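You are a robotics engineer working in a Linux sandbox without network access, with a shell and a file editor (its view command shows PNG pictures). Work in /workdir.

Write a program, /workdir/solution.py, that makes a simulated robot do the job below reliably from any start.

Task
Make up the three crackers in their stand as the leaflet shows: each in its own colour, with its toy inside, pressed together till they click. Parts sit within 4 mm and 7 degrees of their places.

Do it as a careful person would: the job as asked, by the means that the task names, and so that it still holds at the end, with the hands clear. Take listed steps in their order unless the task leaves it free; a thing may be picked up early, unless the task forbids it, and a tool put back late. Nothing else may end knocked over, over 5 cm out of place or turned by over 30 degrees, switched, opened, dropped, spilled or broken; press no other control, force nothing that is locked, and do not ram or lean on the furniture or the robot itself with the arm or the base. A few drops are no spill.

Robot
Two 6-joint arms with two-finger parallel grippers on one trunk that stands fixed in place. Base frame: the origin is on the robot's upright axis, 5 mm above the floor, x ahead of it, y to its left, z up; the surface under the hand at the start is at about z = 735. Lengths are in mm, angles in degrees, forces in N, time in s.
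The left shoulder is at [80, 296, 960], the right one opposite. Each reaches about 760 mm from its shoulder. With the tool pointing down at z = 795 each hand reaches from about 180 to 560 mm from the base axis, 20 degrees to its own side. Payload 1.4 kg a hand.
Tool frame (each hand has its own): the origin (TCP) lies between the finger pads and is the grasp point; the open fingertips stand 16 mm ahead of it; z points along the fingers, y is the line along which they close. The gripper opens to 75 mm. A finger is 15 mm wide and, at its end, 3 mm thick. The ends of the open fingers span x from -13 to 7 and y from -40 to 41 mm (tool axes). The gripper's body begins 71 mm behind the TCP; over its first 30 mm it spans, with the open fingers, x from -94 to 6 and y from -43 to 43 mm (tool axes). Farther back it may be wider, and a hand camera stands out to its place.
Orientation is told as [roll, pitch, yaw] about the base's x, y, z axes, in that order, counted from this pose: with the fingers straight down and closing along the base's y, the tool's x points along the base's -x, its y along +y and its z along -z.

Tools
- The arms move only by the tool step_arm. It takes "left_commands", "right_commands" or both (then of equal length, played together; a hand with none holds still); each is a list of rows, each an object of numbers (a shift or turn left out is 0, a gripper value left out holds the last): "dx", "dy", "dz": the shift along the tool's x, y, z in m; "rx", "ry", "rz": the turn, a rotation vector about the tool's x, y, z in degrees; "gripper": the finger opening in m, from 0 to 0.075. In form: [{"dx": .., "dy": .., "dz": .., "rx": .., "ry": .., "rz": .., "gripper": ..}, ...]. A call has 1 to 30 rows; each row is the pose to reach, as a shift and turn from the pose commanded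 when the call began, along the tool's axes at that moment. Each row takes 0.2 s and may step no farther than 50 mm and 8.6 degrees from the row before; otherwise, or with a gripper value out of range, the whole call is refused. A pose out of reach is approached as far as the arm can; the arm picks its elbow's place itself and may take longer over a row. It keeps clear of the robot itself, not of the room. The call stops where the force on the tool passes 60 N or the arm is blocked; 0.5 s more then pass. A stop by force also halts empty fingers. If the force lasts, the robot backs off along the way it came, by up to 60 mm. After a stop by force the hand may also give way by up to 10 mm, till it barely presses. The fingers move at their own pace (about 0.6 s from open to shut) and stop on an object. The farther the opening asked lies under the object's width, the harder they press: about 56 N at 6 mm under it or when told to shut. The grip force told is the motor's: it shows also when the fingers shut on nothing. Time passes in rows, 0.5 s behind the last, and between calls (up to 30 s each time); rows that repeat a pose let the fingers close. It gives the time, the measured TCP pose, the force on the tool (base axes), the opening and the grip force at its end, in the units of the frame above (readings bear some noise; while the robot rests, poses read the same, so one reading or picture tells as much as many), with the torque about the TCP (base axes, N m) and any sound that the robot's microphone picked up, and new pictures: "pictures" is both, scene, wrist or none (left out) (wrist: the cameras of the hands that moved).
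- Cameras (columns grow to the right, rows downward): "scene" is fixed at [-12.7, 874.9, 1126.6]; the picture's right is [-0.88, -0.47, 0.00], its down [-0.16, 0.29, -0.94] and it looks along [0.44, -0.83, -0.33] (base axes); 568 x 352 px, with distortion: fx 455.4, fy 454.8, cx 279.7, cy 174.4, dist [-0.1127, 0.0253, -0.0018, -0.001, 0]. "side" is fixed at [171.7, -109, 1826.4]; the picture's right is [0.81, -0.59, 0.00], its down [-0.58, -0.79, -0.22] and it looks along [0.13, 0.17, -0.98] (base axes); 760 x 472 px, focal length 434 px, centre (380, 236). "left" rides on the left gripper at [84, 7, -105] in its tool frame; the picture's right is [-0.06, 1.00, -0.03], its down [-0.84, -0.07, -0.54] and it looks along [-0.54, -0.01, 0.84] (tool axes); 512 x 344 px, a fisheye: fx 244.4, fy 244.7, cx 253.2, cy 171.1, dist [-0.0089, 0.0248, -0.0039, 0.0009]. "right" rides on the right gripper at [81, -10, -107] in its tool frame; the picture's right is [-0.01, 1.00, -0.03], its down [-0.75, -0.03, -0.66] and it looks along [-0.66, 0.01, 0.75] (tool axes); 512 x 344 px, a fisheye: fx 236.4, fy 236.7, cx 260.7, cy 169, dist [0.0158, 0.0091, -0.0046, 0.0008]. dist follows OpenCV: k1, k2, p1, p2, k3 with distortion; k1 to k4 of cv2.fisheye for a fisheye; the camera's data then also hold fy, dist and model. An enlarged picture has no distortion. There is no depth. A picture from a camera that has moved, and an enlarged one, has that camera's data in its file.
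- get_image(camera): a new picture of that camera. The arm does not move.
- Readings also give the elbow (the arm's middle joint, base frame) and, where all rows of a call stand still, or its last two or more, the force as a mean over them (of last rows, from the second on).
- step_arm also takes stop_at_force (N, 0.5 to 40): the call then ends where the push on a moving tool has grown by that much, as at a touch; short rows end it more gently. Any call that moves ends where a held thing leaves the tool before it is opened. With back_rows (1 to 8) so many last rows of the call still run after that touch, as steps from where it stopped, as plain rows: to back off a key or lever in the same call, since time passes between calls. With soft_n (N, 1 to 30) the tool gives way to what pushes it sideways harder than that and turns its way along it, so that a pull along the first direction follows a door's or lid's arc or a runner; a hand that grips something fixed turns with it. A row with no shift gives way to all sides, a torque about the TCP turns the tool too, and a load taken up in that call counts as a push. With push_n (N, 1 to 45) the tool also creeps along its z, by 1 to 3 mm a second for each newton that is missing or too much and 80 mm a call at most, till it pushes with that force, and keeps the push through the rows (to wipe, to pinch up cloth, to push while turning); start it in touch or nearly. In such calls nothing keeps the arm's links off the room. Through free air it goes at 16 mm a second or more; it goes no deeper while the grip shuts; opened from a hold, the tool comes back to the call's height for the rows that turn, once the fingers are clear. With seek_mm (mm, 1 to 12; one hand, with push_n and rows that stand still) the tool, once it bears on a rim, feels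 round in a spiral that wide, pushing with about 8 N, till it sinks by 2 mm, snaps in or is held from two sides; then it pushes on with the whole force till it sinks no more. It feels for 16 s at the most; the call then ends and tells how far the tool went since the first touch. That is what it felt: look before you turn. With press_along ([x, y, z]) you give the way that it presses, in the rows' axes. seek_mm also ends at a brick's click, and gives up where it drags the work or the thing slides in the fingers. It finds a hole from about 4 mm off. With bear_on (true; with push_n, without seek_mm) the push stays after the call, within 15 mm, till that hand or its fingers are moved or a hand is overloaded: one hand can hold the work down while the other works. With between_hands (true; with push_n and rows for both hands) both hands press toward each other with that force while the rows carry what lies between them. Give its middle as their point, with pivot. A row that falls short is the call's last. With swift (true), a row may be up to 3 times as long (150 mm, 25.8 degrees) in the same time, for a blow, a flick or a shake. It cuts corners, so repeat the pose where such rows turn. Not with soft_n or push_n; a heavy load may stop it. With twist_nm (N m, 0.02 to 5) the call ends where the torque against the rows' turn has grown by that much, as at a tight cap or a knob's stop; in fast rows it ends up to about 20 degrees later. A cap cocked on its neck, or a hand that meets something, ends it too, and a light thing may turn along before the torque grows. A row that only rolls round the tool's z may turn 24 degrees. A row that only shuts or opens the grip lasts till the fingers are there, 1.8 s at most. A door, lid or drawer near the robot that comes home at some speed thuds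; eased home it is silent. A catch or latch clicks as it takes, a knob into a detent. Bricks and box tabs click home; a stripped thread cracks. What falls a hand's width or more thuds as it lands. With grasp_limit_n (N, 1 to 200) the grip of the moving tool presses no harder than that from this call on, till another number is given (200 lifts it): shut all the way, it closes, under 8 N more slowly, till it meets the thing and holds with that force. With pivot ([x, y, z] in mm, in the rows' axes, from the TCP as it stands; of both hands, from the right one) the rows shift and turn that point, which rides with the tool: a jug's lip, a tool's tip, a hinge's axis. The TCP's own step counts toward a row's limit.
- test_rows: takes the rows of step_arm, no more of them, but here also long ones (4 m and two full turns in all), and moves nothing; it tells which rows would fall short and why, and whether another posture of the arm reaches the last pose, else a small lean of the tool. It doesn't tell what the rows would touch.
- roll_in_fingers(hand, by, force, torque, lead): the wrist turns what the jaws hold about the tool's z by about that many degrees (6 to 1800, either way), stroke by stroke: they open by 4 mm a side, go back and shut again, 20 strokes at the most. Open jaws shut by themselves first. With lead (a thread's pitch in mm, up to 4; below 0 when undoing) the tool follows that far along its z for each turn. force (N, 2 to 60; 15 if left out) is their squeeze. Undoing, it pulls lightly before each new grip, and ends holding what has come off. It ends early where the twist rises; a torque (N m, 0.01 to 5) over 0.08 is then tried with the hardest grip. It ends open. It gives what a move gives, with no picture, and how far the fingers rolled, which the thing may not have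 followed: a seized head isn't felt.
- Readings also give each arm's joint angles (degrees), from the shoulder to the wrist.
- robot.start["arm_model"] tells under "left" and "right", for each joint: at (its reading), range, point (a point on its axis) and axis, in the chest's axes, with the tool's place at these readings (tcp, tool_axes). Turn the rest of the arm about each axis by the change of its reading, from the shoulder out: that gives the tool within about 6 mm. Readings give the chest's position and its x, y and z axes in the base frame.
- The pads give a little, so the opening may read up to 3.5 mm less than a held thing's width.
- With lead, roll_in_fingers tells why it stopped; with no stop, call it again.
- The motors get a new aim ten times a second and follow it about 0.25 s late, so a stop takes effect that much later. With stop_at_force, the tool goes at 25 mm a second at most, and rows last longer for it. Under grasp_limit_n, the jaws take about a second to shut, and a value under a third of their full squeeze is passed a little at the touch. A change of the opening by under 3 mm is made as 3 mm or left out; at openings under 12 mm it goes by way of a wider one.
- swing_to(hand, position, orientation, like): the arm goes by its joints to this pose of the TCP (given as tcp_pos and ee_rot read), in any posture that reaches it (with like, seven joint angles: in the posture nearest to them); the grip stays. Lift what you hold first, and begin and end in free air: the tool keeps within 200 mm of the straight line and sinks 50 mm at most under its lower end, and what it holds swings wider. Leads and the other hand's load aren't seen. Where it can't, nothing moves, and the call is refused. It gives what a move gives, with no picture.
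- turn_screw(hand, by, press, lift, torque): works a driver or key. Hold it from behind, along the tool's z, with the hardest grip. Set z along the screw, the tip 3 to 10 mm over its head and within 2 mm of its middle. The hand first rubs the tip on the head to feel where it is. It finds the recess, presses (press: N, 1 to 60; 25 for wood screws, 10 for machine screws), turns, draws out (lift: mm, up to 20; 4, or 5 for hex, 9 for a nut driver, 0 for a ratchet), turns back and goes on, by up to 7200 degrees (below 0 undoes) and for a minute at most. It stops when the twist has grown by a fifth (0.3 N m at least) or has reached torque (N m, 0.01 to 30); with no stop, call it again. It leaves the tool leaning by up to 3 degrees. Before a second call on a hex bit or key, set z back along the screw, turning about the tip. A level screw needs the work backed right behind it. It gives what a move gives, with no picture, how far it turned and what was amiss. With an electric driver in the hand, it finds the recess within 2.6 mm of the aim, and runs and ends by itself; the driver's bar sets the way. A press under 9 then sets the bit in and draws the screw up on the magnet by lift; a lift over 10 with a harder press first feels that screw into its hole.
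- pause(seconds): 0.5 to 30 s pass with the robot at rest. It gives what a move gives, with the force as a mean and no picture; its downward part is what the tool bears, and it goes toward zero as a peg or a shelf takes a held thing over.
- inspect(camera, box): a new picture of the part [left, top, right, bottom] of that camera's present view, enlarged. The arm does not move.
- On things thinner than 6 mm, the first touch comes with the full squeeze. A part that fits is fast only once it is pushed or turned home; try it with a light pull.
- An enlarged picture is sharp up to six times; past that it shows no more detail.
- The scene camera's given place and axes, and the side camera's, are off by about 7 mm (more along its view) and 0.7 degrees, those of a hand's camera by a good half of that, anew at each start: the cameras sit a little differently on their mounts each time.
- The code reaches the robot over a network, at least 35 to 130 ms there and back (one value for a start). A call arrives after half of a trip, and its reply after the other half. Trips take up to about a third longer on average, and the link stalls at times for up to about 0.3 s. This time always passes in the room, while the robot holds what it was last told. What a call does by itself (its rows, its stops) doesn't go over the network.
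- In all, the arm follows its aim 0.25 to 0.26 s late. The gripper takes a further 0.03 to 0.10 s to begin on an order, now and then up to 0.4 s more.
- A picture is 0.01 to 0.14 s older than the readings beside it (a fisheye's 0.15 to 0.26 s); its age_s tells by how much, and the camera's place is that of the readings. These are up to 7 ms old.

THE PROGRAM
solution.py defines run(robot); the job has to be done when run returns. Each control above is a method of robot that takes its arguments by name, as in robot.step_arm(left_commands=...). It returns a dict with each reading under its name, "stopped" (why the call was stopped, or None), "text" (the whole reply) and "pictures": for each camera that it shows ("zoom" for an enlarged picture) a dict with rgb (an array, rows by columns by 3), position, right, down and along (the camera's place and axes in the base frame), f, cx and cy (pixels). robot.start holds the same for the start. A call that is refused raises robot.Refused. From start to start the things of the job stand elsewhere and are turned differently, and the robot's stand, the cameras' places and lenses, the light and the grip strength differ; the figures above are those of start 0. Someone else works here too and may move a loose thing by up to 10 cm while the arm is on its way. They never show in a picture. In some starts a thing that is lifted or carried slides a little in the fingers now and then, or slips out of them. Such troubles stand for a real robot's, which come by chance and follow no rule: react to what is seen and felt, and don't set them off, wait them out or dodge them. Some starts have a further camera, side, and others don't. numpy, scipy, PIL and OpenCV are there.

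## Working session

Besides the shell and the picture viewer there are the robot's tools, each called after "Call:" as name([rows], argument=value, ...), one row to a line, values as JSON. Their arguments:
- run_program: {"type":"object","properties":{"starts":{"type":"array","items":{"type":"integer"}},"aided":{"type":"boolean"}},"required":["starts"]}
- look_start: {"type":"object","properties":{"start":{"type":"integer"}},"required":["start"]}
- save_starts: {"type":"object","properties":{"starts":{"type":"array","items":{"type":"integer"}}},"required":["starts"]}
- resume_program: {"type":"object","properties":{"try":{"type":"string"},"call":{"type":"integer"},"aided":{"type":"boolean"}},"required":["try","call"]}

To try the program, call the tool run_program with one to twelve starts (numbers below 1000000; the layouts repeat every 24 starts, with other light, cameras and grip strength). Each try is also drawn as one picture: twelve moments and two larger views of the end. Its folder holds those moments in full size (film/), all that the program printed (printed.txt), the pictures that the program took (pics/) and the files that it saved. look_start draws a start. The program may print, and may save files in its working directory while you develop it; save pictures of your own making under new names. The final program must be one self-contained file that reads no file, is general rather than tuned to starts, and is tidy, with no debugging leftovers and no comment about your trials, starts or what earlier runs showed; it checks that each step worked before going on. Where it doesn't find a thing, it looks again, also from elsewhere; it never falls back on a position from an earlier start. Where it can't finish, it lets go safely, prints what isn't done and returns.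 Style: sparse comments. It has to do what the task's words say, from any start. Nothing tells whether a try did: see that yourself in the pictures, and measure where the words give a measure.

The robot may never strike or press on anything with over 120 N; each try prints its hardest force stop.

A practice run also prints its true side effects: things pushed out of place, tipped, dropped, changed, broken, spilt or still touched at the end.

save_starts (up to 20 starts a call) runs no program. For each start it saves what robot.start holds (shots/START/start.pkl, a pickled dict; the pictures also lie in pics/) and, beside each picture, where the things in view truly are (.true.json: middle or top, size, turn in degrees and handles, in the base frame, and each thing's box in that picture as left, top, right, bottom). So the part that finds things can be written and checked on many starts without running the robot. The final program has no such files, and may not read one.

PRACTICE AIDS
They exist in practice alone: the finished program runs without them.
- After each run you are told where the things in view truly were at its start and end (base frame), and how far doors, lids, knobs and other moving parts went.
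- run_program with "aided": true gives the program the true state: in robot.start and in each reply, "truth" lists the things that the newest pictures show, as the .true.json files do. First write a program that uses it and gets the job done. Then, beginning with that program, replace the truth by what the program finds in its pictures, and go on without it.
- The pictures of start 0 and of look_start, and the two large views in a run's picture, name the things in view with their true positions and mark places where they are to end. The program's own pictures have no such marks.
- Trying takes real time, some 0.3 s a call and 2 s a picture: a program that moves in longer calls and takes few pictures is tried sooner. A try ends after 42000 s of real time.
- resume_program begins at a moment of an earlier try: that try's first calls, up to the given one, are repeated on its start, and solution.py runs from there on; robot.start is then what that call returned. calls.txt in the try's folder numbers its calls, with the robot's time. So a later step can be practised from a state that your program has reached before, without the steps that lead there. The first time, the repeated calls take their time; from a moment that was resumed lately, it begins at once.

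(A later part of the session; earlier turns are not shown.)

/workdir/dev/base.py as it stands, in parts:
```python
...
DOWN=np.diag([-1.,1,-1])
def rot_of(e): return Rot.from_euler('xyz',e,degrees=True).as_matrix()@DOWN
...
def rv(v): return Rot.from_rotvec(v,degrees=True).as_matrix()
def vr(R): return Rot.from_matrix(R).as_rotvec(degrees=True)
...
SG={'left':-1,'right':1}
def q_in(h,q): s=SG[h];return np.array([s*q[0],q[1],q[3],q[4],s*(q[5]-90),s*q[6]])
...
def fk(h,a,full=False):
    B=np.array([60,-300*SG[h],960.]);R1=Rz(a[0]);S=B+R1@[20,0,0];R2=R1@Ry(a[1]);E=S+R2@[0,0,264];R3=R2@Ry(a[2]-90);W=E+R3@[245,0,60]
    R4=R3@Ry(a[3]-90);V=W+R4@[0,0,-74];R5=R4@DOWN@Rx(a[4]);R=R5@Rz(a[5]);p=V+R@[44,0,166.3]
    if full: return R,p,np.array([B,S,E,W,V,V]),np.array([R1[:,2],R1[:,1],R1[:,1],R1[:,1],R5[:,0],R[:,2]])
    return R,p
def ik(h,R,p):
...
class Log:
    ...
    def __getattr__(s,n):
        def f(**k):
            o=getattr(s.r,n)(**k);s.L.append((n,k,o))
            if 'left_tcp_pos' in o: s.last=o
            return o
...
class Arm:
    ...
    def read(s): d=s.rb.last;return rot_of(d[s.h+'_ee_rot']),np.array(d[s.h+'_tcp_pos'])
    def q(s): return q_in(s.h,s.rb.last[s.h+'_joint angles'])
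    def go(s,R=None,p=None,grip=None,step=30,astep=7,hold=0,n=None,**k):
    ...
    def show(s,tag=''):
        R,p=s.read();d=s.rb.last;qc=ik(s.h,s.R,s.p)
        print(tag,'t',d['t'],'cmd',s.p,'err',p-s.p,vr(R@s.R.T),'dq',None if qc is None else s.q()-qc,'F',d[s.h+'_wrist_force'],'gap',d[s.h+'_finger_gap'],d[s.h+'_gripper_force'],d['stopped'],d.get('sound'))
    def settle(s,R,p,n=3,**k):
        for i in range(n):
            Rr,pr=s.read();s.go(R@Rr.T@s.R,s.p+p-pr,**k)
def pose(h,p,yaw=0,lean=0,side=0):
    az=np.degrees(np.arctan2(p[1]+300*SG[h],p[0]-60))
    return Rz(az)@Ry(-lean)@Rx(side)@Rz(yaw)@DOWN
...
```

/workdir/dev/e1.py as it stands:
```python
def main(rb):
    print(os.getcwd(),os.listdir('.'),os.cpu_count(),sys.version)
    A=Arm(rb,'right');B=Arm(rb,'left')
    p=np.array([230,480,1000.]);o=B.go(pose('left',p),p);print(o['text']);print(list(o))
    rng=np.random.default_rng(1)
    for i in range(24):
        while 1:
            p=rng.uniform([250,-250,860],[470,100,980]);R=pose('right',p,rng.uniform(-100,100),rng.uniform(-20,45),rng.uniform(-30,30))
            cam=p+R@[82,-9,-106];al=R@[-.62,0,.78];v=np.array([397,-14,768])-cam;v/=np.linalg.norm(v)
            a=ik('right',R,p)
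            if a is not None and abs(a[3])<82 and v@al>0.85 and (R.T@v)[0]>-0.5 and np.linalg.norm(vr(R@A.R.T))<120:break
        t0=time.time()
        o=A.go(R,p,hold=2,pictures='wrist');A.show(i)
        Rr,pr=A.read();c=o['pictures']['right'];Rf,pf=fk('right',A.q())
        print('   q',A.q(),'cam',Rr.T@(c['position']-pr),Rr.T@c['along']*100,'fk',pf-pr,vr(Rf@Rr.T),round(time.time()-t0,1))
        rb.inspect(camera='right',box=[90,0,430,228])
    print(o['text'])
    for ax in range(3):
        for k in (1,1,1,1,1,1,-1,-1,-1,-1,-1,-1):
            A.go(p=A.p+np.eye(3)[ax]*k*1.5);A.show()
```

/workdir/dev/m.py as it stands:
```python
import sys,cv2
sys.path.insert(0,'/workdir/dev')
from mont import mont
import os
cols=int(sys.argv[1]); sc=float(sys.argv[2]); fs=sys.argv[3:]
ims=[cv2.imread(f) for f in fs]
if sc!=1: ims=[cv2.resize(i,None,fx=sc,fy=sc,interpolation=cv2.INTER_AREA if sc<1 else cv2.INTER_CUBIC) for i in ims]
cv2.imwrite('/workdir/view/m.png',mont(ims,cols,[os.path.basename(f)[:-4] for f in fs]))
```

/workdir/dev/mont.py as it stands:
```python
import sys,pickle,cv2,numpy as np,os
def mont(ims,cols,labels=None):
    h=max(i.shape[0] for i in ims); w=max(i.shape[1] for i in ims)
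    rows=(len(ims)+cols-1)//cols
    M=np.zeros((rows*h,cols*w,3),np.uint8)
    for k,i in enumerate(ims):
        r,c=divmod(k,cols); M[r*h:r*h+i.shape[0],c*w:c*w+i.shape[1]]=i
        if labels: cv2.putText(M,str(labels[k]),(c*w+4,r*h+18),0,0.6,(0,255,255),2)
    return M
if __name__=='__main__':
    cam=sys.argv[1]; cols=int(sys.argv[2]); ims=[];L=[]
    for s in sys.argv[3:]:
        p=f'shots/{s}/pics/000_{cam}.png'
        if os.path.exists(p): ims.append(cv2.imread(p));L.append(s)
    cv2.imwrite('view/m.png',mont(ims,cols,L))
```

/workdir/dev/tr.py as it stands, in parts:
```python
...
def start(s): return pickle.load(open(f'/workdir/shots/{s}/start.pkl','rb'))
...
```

View /workdir/view/m.png

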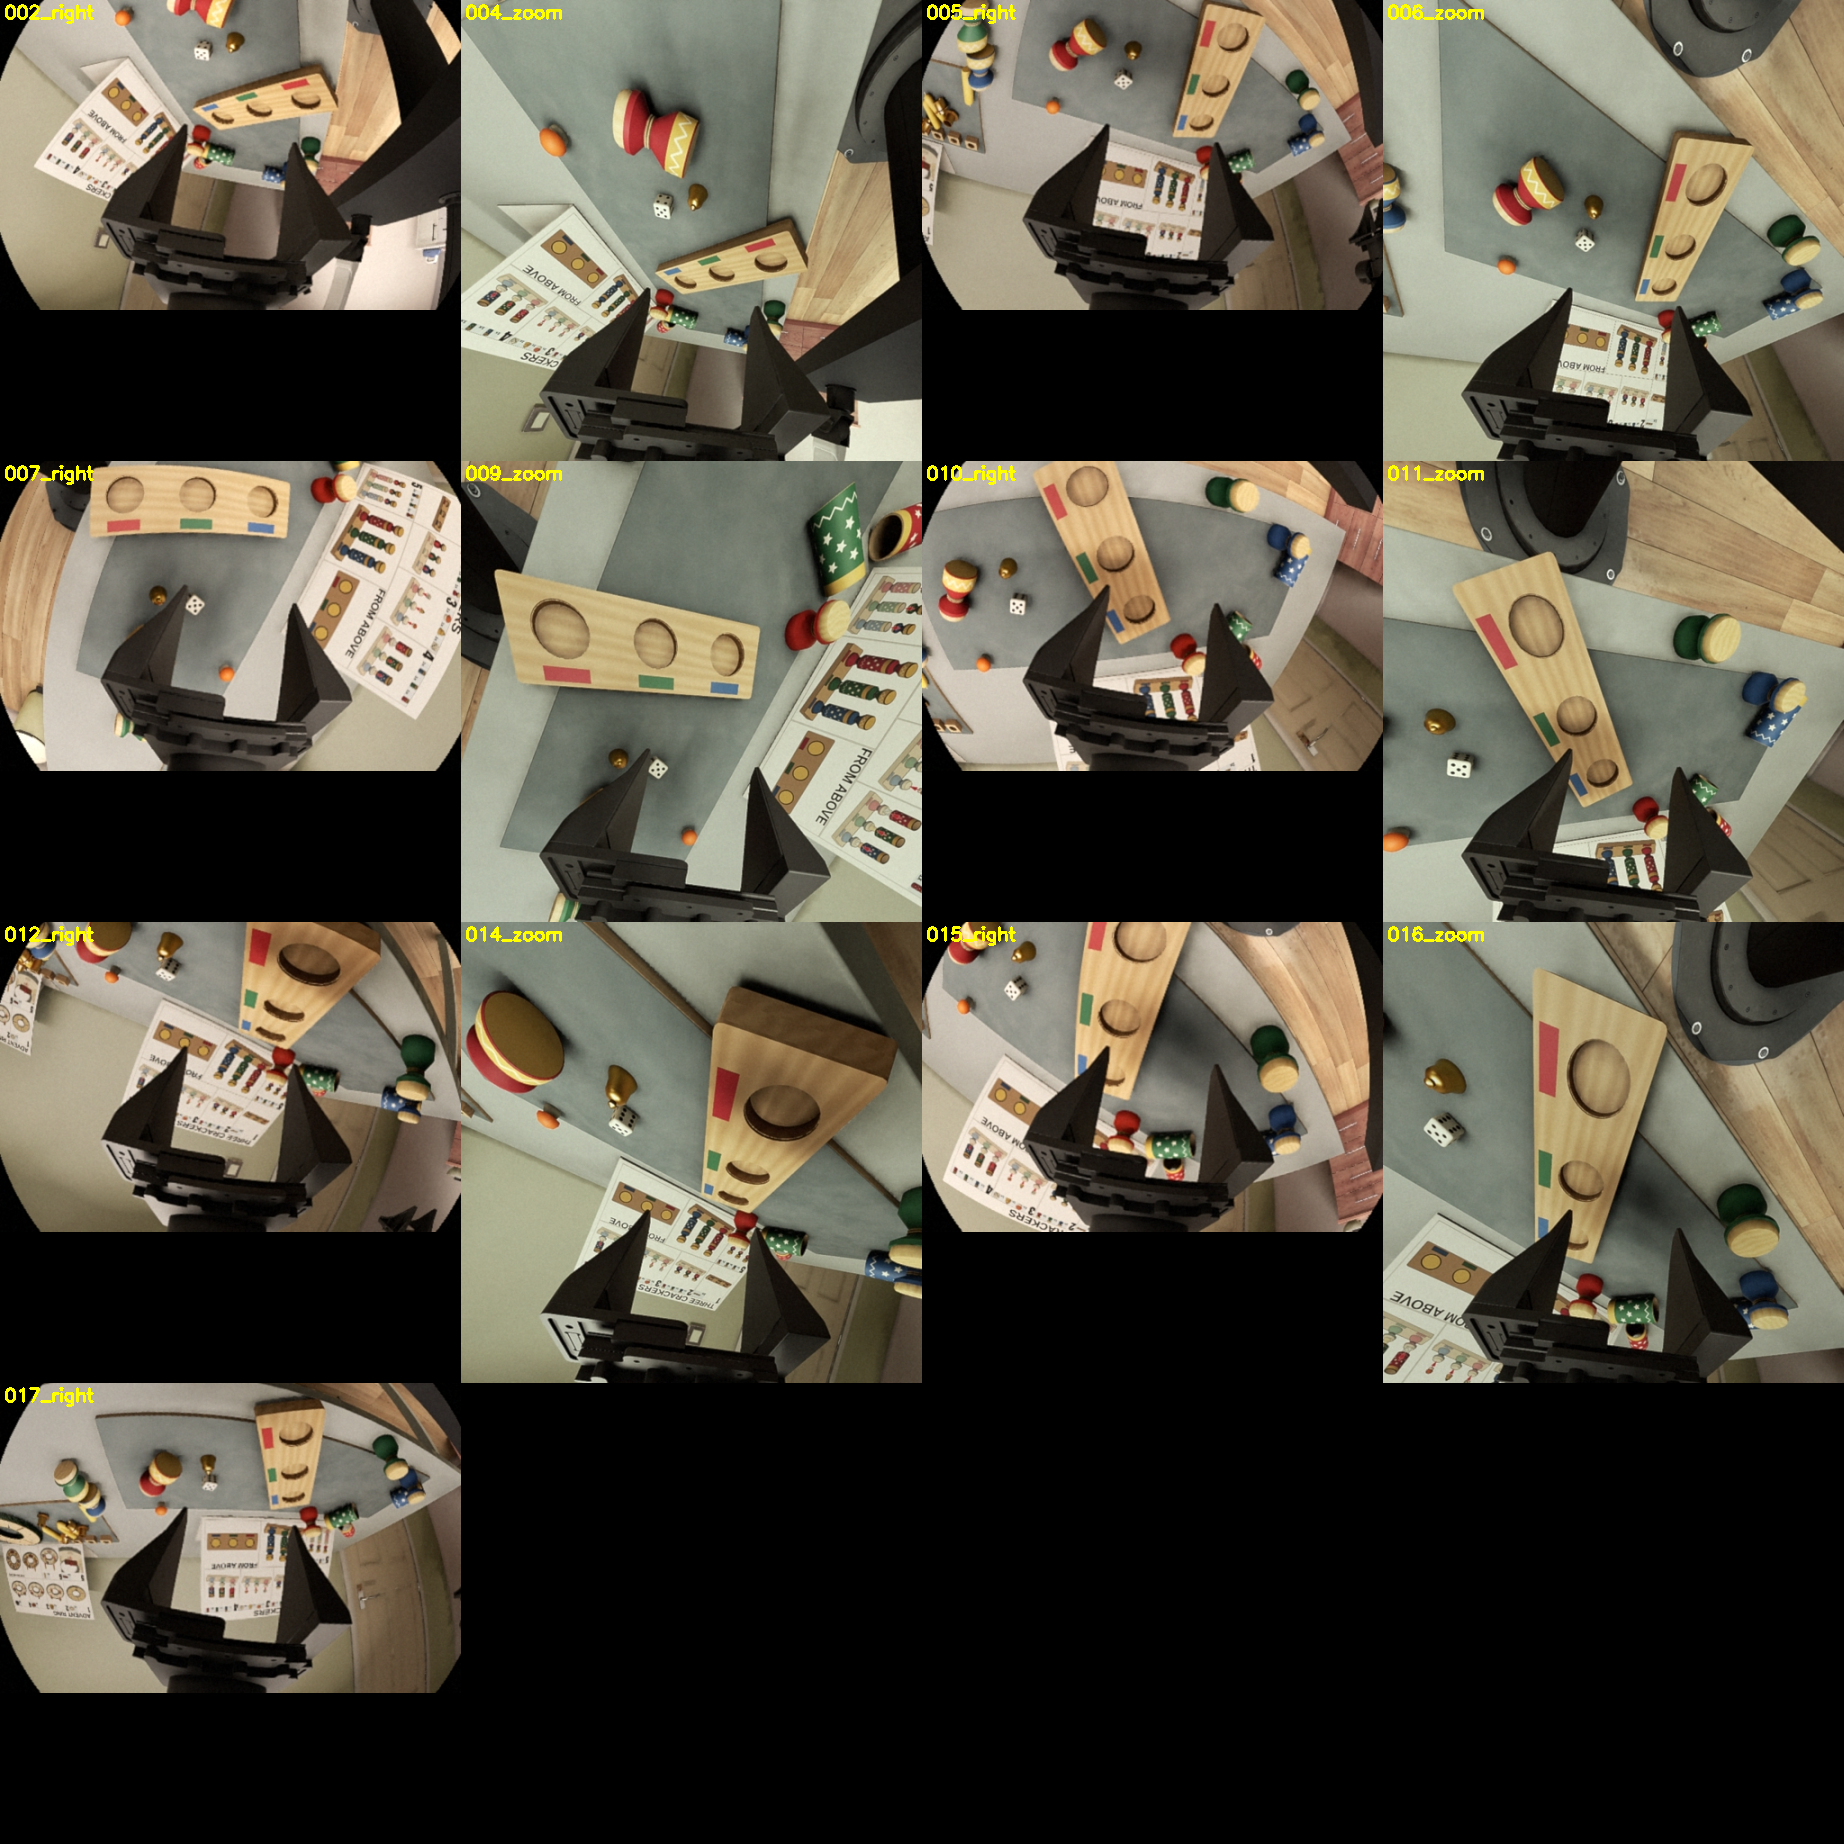

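```bash
cd /workdir/dev; cat > sfm.py <<'E'
from base import *
from scipy.optimize import least_squares
from scipy.sparse import lil_matrix
import itertools
def rays(c,uv):
    uv=np.asarray(uv,float);x=(uv[:,0]+.5-c['cx'])/c['f'];y=(uv[:,1]+.5-c['cy'])/c.get('fy',c['f'])
    v=np.c_[x,y,np.ones(len(x))];return v/np.linalg.norm(v,axis=1)[:,None]
def camR(c):
    U,_,V=np.linalg.svd(np.c_[c['right'],c['down'],c['along']]);return U@V
def views(run,h):
    L=pickle.load(open(f'/workdir/runs/{run}/log.pkl','rb'));V=[]
    for n,k,o in L:
        if 't' in o and h+'_tcp_pos' in o:last=o
        if n=='inspect' and k['camera']==h: c=o['pictures']['zoom'];V.append(dict(c=c,o=last,q=q_in(h,last[h+'_joint angles']),R=camR(c),p=np.array(c['position'])))
    return V
def sfm(V):
    sift=cv2.SIFT_create(contrastThreshold=0.015)
    G=np.array([cv2.cvtColor(v['c']['rgb'],cv2.COLOR_RGB2GRAY) for v in V]);mask=cv2.erode((np.percentile(G,70,axis=0)>75).astype(np.uint8),np.ones((15,15)))
    for v,g in zip(V,G):
        k,d=sift.detectAndCompute(g,mask);v['uv']=np.array([a.pt for a in k])-.25;v['d']=np.sqrt(d/d.sum(1)[:,None]);v['r']=rays(v['c'],v['uv'])
    par={}
    def find(a):
        while par.setdefault(a,a)!=a:a=par[a]
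        return a
    for i,j in itertools.combinations(range(len(V)),2):
        m=[a for a,b in cv2.BFMatcher().knnMatch(V[i]['d'],V[j]['d'],k=2) if a.distance<.75*b.distance]
        if len(m)<20:continue
        a=np.array([x.queryIdx for x in m]);b=np.array([x.trainIdx for x in m]);ra,rb=V[i]['r'][a],V[j]['r'][b]
        E,ok=cv2.findEssentialMat(ra[:,:2]/ra[:,2:],rb[:,:2]/rb[:,2:],np.eye(3),cv2.RANSAC,.999,.002)
        if ok.sum()<15:continue
        for x,y in zip(a[ok[:,0]>0],b[ok[:,0]>0]):par[find((i,x))]=find((j,y))
    T={}
    for a in list(par):T.setdefault(find(a),[]).append(a)
    T=[t for t in T.values() if len(t)>=3 and len({a[0] for a in t})==len(t)]
    X=[];ob=[]
    for t in T:
        A=np.zeros((3,3));b=np.zeros(3)
        for i,k in t: d=V[i]['R']@V[i]['r'][k];M=np.eye(3)-np.outer(d,d);A+=M;b+=M@V[i]['p']
        x=np.linalg.solve(A,b)
        if min(((x-V[i]['p'])/np.linalg.norm(x-V[i]['p']))@V[i]['R']@V[i]['r'][k] for i,k in t)>.985 and np.linalg.eigvalsh(A)[0]>.003:
            for i,k in t:ob.append((i,len(X),*V[i]['r'][k]))
            X.append(x)
    ob=np.array(ob);ci=ob[:,0].astype(int);pi=ob[:,1].astype(int);r=ob[:,2:];X=np.array(X);n=len(V)
    R=np.array([v['R'] for v in V]);P=np.array([v['p'] for v in V]);P0=P.copy()
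    import scipy.sparse as sp, scipy.sparse.linalg as spl
    for it in range(40):
        d=X[pi]-P[ci];l=np.linalg.norm(d,axis=1)[:,None];u=d/l;w=np.einsum('nij,nj->ni',R[ci],r);e=(u-w)*340
        en=np.linalg.norm(e,axis=1);sc=max(.5,20*.75**it);W=1/np.sqrt(1+(en/sc)**2)
        JX=(np.eye(3)-u[:,:,None]*u[:,None,:])/l[:,:,None]*340;JR=np.cross(w[:,None,:],np.eye(3)[None]).transpose(0,2,1)*340
        J=np.concatenate([JR,-JX,JX],2)*W[:,None,None];cols=np.c_[ci[:,None]*6+np.arange(6),n*6+pi[:,None]*3+np.arange(3)]
        J=sp.csr_matrix((J.ravel(),(np.repeat(np.arange(3*len(e)),9),np.repeat(cols,3,0).ravel())))
        H=J.T@J;dx=-spl.spsolve((H+sp.diags(H.diagonal()*1e-6+1e-5)).tocsc(),J.T@(e*W[:,None]).ravel())
        dc=dx[:n*6].reshape(n,6);R=Rot.from_rotvec(dc[:,:3]).as_matrix()@R;P=P+dc[:,3:];X=X+dx[n*6:].reshape(-1,3)
    print('pts',len(X),'obs',np.bincount(ci[en<1],minlength=n),'med',np.median(en))
    return R,P,X,np.bincount(ci[en<1],minlength=n)
if __name__=='__main__':
    V=views(sys.argv[1],sys.argv[2]);print({k:v for k,v in V[0]['c'].items() if k!='rgb'})
    R,P,X,N=sfm(V);pickle.dump(([{k:v[k] for k in('q','R','p')} for v in V],R,P,X,N),open(f'sfm_{sys.argv[1]}_{sys.argv[2]}.pkl','wb'))
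E
time python3 sfm.py 004_start4 right
cat > fitk.py <<'E'
from base import *
from scipy.optimize import least_squares
h=sys.argv[2]
V,R,P,X,N=pickle.load(open(f'sfm_{sys.argv[1]}_{h}.pkl','rb'))
ok=np.where(N>30)[0]
F=[fk(h,v['q']) for v in V]
Rc=Rot.from_matrix([f[0].T@v['R'] for f,v in zip(F,V)]).mean().as_matrix();pc=np.mean([f[0].T@(v['p']-f[1]) for f,v in zip(F,V)],0)
def grav(q):
    Rr,p,pts,ax=fk(h,q,True)
    ms=[(1.47,(pts[1]+pts[2])/2,1),(0.98,(pts[2]+pts[3])/2,2),(0.47,(pts[3]*.3+pts[4]*.7),3),(0.4,pts[4]+Rr[:,2]*35,4),(.7,pts[4]+Rr[:,2]*90,5)]
    return np.array([sum(np.cross(c-pts[j],[0,0,-9.81*m/1000])@ax[j] for m,c,k in ms if k>=j) for j in range(6)])
Gs=[grav(v['q']) for v in V]
names=dict(sim=7,camr=3,camp=3,off=4,sag=4,gain=6)
def res(x,use):
    d={k:np.zeros(n) for k,n in names.items()};i=0
    for k in use:d[k]=x[i:i+names[k]];i+=names[k]
    out=[]
    for i in ok:
        v=V[i];q=v['q']+np.r_[0,d['off']+d['sag']*Gs[i][1:5],0]+d['gain']*(v['q']-[30,20,100,40,0,0])/100
        Rt,pt=fk(h,q);Rci=F[i][0].T@v['R'];pci=F[i][0].T@(v['p']-F[i][1])
        Rm=Rt@rv(d['camr'])@Rci;pm=pt+Rt@(rv(d['camr'])@pci+d['camp'])
        S=rv(d['sim'][:3]);c=np.array([350,-100,1000])
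        out.append(np.r_[S@(P[i]-c)*(1+d['sim'][6]/100)+c+d['sim'][3:6]-pm,vr(S@R[i]@Rm.T)*4])
    return np.array(out),d
for use in(['sim'],['sim','camr'],['sim','camr','camp'],['sim','camr','camp','off'],['sim','camr','camp','sag'],['sim','camr','camp','off','sag'],['sim','camr','camp','off','sag','gain']):
    s=least_squares(lambda x:np.r_[res(x,use)[0].ravel(),x*.01],np.zeros(sum(names[k] for k in use)))
    r,d=res(s.x,use);print(use,'rms',np.sqrt((r**2).mean(0))/[1,1,1,4,4,4],{k:d[k] for k in use[1:]})
print(r/[1,1,1,4,4,4]) if len(sys.argv)>3 else 0
E
python3 fitk.py 004_start4 right 1
```

```text
{'position': array([ 341.3, -336.5,  987.6]), 'right': array([-0.97,  0.15, -0.2 ]), 'down': array([-0.14,  0.35,  0.93]), 'along': array([ 0.2 ,  0.93, -0.32]), 'f': 241.5, 'cx': 265.7, 'cy': 355.2, 'age_s': 0.242}
pts 690 obs [100 121  67  78  73 160 121  46 186  55  20 223 149 222 128 139 193 131 207 188  65  34 107 177] med 0.23415113701602702
['sim'] rms [2.17 3.93 4.11 0.64 0.53 0.68] {}
['sim', 'camr'] rms [1.71 3.32 3.04 0.62 0.57 0.54] {'camr': array([ 0.96, -0.5 , -1.45])}
['sim', 'camr', 'camp'] rms [1.57 2.08 3.13 0.59 0.57 0.51] {'camr': array([ 0.93, -0.23, -1.41]), 'camp': array([ 5.47, -0.31, -4.82])}
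['sim', 'camr', 'camp', 'off'] rms [0.32 0.52 0.41 0.1  0.09 0.15] {'camr': array([ 0.2 , -0.02, -1.59]), 'camp': array([ 7.54,  2.21, -5.7 ]), 'off': array([ 0.31, -0.28, -0.69,  2.89])}
['sim', 'camr', 'camp', 'sag'] rms [1.51 1.82 2.99 0.37 0.63 0.51] {'camr': array([ 0.95, -0.  , -1.35]), 'camp': array([ 6.02, -0.38, -3.15]), 'sag': array([ 0.02, -0.06,  0.89,  1.96])}
['sim', 'camr', 'camp', 'off', 'sag'] rms [0.27 0.47 0.3  0.06 0.06 0.15] {'camr': array([ 0.21,  0.01, -1.55]), 'camp': array([ 7.54,  2.05, -5.38]), 'off': array([ 0.08, -0.55, -0.6 ,  2.85]), 'sag': array([0.04, 0.04, 0.31, 0.48])}
['sim', 'camr', 'camp', 'off', 'sag', 'gain'] rms [0.29 0.44 0.24 0.05 0.06 0.12] {'camr': array([ 0.2 , -0.02, -1.57]), 'camp': array([ 7.31,  2.16, -5.59]), 'off': array([ 0.03, -0.81, -0.37,  2.84]), 'sag': array([0.08, 0.05, 0.15, 1.6 ]), 'gain': array([-0.54, -0.55,  0.03, -0.21,  1.04, -0.07])}
[[ 0.19  0.62  0.09  0.01 -0.05  0.05]
 [ 0.32 -0.93  0.37  0.02  0.01 -0.17]
 [ 0.03  0.06 -0.4   0.04 -0.05  0.04]
 [ 0.65 -0.75 -0.15  0.12  0.02 -0.21]
 [ 0.01  0.33 -0.32 -0.04  0.08 -0.05]
 [-0.12 -0.47 -0.01 -0.02 -0.04 -0.06]
 [-0.12  0.22 -0.07 -0.02 -0.09  0.1 ]
 [-0.02  0.25 -0.11 -0.01 -0.08 -0.26]
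 [ 0.35 -0.47  0.25  0.07  0.08 -0.01]
 [-0.07  0.3  -0.36 -0.01 -0.02 -0.03]
 [ 0.17 -0.11 -0.03 -0.06 -0.01  0.16]
 [-0.23  0.02  0.01 -0.07 -0.03  0.26]
 [-0.22 -0.16  0.09 -0.04  0.   -0.03]
 [-0.39 -0.03 -0.32  0.05 -0.05  0.03]
 [ 0.33  0.11  0.15 -0.03  0.01  0.07]
 [ 0.25 -0.37  0.06  0.04  0.02 -0.09]
 [-0.25  0.7   0.31 -0.03  0.04  0.15]
 [ 0.04 -0.35  0.01  0.01  0.07 -0.02]
 [-0.21 -0.12  0.   -0.02 -0.03  0.09]
 [ 0.4  -0.05  0.11 -0.14 -0.06 -0.18]
 [-0.51 -0.12 -0.39 -0.   -0.07 -0.06]
 [-0.34  0.91  0.23 -0.05 -0.07  0.1 ]
 [-0.29  0.44  0.48 -0.03  0.11 -0.09]]
real	0m29.128s
user	0m31.188s
sys	0m0.627s
```

```bash
cd /workdir/dev; cat >> base.py <<'E'
def camR(c):
    U,_,V=np.linalg.svd(np.c_[c['right'],c['down'],c['along']]);return U@V
def pix(c,v):
    v=np.atleast_2d(v).astype(float);K=np.array([[c['f'],0,c['cx']],[0,c.get('fy',c['f']),c['cy']],[0,0,1]])
    if c.get('model')=='fisheye': return cv2.fisheye.projectPoints(v[None],np.zeros(3),np.zeros(3),K,np.array(c['dist'],float))[0][0]
    return cv2.projectPoints(v,np.zeros(3),np.zeros(3),K,np.array(c.get('dist',[0]*5),float))[0][:,0]
def mount(rb,h):
    d=rb.start;R=rot_of(d[h+'_ee_rot']);c=d['pictures'][h];return R.T@camR(c),R.T@(c['position']-d[h+'_tcp_pos'])
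def zoom(rb,cam,X,rad):
    c=rb.start['pictures'][cam]
    if cam in SG:
        Rm,pm=mount(rb,cam);Rt=rot_of(rb.last[cam+'_ee_rot']);R=Rt@Rm;p=rb.last[cam+'_tcp_pos']+Rt@pm
    else: R,p=camR(c),c['position']
    v=R.T@(np.array(X)-p);u=pix(c,v)[0];r=c['f']*rad/np.linalg.norm(v);H,W=c['rgb'].shape[:2]
    box=[int(max(0,u[0]-r)),int(max(0,u[1]-r)),int(min(W,u[0]+r)),int(min(H,u[1]+r))]
    if v[2]<0 or box[2]-box[0]<8 or box[3]-box[1]<8: return None
    return rb.inspect(camera=cam,box=box)
def save(o,name,cam='zoom'):
    if o: cv2.imwrite(name+'.png',o['pictures'][cam]['rgb'][:,:,::-1])
E
cat > e2.py <<'E'
def main(rb):
    T={t['name']:np.array(t['centre']) for t in rb.start['truth']}
    A=Arm(rb,'right');B=Arm(rb,'left');rng=np.random.default_rng(2)
    sc=rb.start['pictures']['scene']['position']
    p=np.array([300,-250,1040.]);v=p+[0,0,110]-sc;az=np.degrees(np.arctan2(v[1],v[0]))
    for k,(yaw,g) in enumerate(((az-90,75),(az,75),(az,0),(az-180,45))):
        R=Rz(yaw)@DOWN
        if k==3:A.go(Rz(az-90)@DOWN,p)
        A.go(R,p,grip=g,hold=3);A.settle(R,p,1);A.show('g');save(zoom(rb,'scene',p+R@[-20,0,-110],135),f'g{k}a');save(zoom(rb,'scene',p+R@[-10,0,-50],75),f'g{k}b')
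        save(zoom(rb,'right',p+R@[-10,0,-15],75),f'g{k}c')
    p=np.array([480,-150,1080.]);R=Ry(-90)@DOWN;A.go(R,p,grip=75,hold=3);A.show('h');save(zoom(rb,'side',p+R@[-20,0,-110],135),'g4a')
    save(rb.get_image(camera='scene'),'g4b','scene')
    p=np.array([230,-480,1000.]);A.go(pose('right',p),p)
    for Z,names in((B,['cracker stand']*8+['red cracker foot','green cracker foot','green cracker tube','blue cracker tube']*3),(A,['red cracker crown','little brass bell','wooden die','toy toadstool']*3)):
        Rm,pm=mount(rb,Z.h)
        for i,n in enumerate(names):
            X=T[n]
            el=[70,40,20][i//4%3] if 'stand' not in n else rng.uniform(45,80)
            for tr in range(200000):
                p=X+rng.uniform([-220,-220,50],[120,220,220]);R=pose(Z.h,p,rng.uniform(-100,100),rng.uniform(-25,50),rng.uniform(-30,30))
                cam=p+R@pm;v=X-cam;l=np.linalg.norm(v);v/=l;vc=Rm.T@R.T@v
                if not(p[2]>845 and cam[2]>875 and p[0]<520 and cam[0]>200 and abs(vc[0])<.3 and -.42<vc[1]<-.17 and abs(np.degrees(np.arcsin(-v[2]))-el)<5+tr/400 and (l<270+tr/100 or 'stand' in n)):continue
                a=ik(Z.h,R,p)
                if a is not None and abs(a[3])<84 and abs(a[5]-Z.q()[5])<130:break
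            Z.go(p=Z.p+[0,0,max(0,920-Z.p[2])]);Z.go(R,[p[0],p[1],max(p[2],920)]);Z.go(R,p,hold=2)
            rb.inspect(camera=Z.h,box=[90,0,430,228])
            save(zoom(rb,Z.h,X,150 if 'stand' in n else 56 if 'cracker' in n else 30),f'p{Z.h[0]}{i:02d}')
        Z.go(p=Z.p+[0,0,max(0,950-Z.p[2])]);p=np.array([230,-480*SG[Z.h],1000.]);Z.go(pose(Z.h,p),p)
    print(' '*3000)
E
cat base.py e2.py > ../solution.py
```

```text
(no output)
```

Call:
run_program(starts=[4], aided=true)

```text
start 4: the program ran to its end; ended at 199 s after 189 calls; force stops 0; side effects: none; picture: runs/005_start4/film.png
truly, at the start (base frame, mm): cracker stand middle [397.0, -14.0, 758.0], turned 32.0 degrees; red cracker foot middle [553.0, 147.0, 782.0], turned -71.0 degrees; wooden die middle [474.0, -134.0, 759.0], turned 171.0 degrees; green cracker foot middle [277.0, 127.0, 774.0], turned -136.0 degrees; little brass bell middle [426.0, -149.0, 762.0], turned -87.0 degrees; blue cracker foot middle [309.0, 274.0, 782.0], turned 136.0 degrees; toy toadstool middle [586.0, -213.0, 762.0], turned -69.0 degrees; red cracker tube middle [605.0, 357.0, 763.0], turned 148.0 degrees; red cracker crown middle [451.0, -225.0, 771.0], turned -114.0 degrees; green cracker tube middle [521.0, 239.0, 771.0], turned 70.0 degrees; green cracker crown middle [487.0, -389.0, 762.0], turned -83.0 degrees; blue cracker tube middle [345.0, 332.0, 771.0], turned -99.0 degrees; blue cracker crown middle [561.0, -363.0, 762.0], turned -82.0 degrees; cracker board middle [451.0, 45.0, 743.0], turned -84.0 degrees; cracker leaflet middle [725.0, 111.0, 872.0], turned -84.0 degrees
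truly, at the end (base frame, mm): cracker stand middle [397.0, -14.0, 758.0], turned 32.0 degrees; red cracker foot middle [553.0, 147.0, 782.0], turned -71.0 degrees; wooden die middle [474.0, -134.0, 759.0], turned 171.0 degrees; green cracker foot middle [277.0, 127.0, 774.0], turned -136.0 degrees; little brass bell middle [426.0, -149.0, 762.0], turned -87.0 degrees; blue cracker foot middle [309.0, 274.0, 782.0], turned 136.0 degrees; toy toadstool middle [586.0, -213.0, 762.0], turned -69.0 degrees; red cracker tube middle [605.0, 357.0, 763.0], turned 148.0 degrees; red cracker crown middle [451.0, -225.0, 771.0], turned -114.0 degrees; green cracker tube middle [521.0, 239.0, 771.0], turned 70.0 degrees; green cracker crown middle [487.0, -389.0, 762.0], turned -83.0 degrees; blue cracker tube middle [345.0, 332.0, 771.0], turned -99.0 degrees; blue cracker crown middle [561.0, -363.0, 762.0], turned -82.0 degrees; beeswax candle middle [624.0, -388.0, 757.0], turned -83.0 degrees
```

```bash
cd /workdir/runs/005_start4; python3 ../../dev/m.py 3 1 g0a.png g1a.png g3a.png g0b.png g1b.png g2b.png g0c.png g2c.png g3c.png; cp ../../view/m.png ../../view/m1.png;  python3 ../../dev/m.py 6 0.6 pl08.png pl09.png pl1*.png pr*.png
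```

```text
(no output)
```

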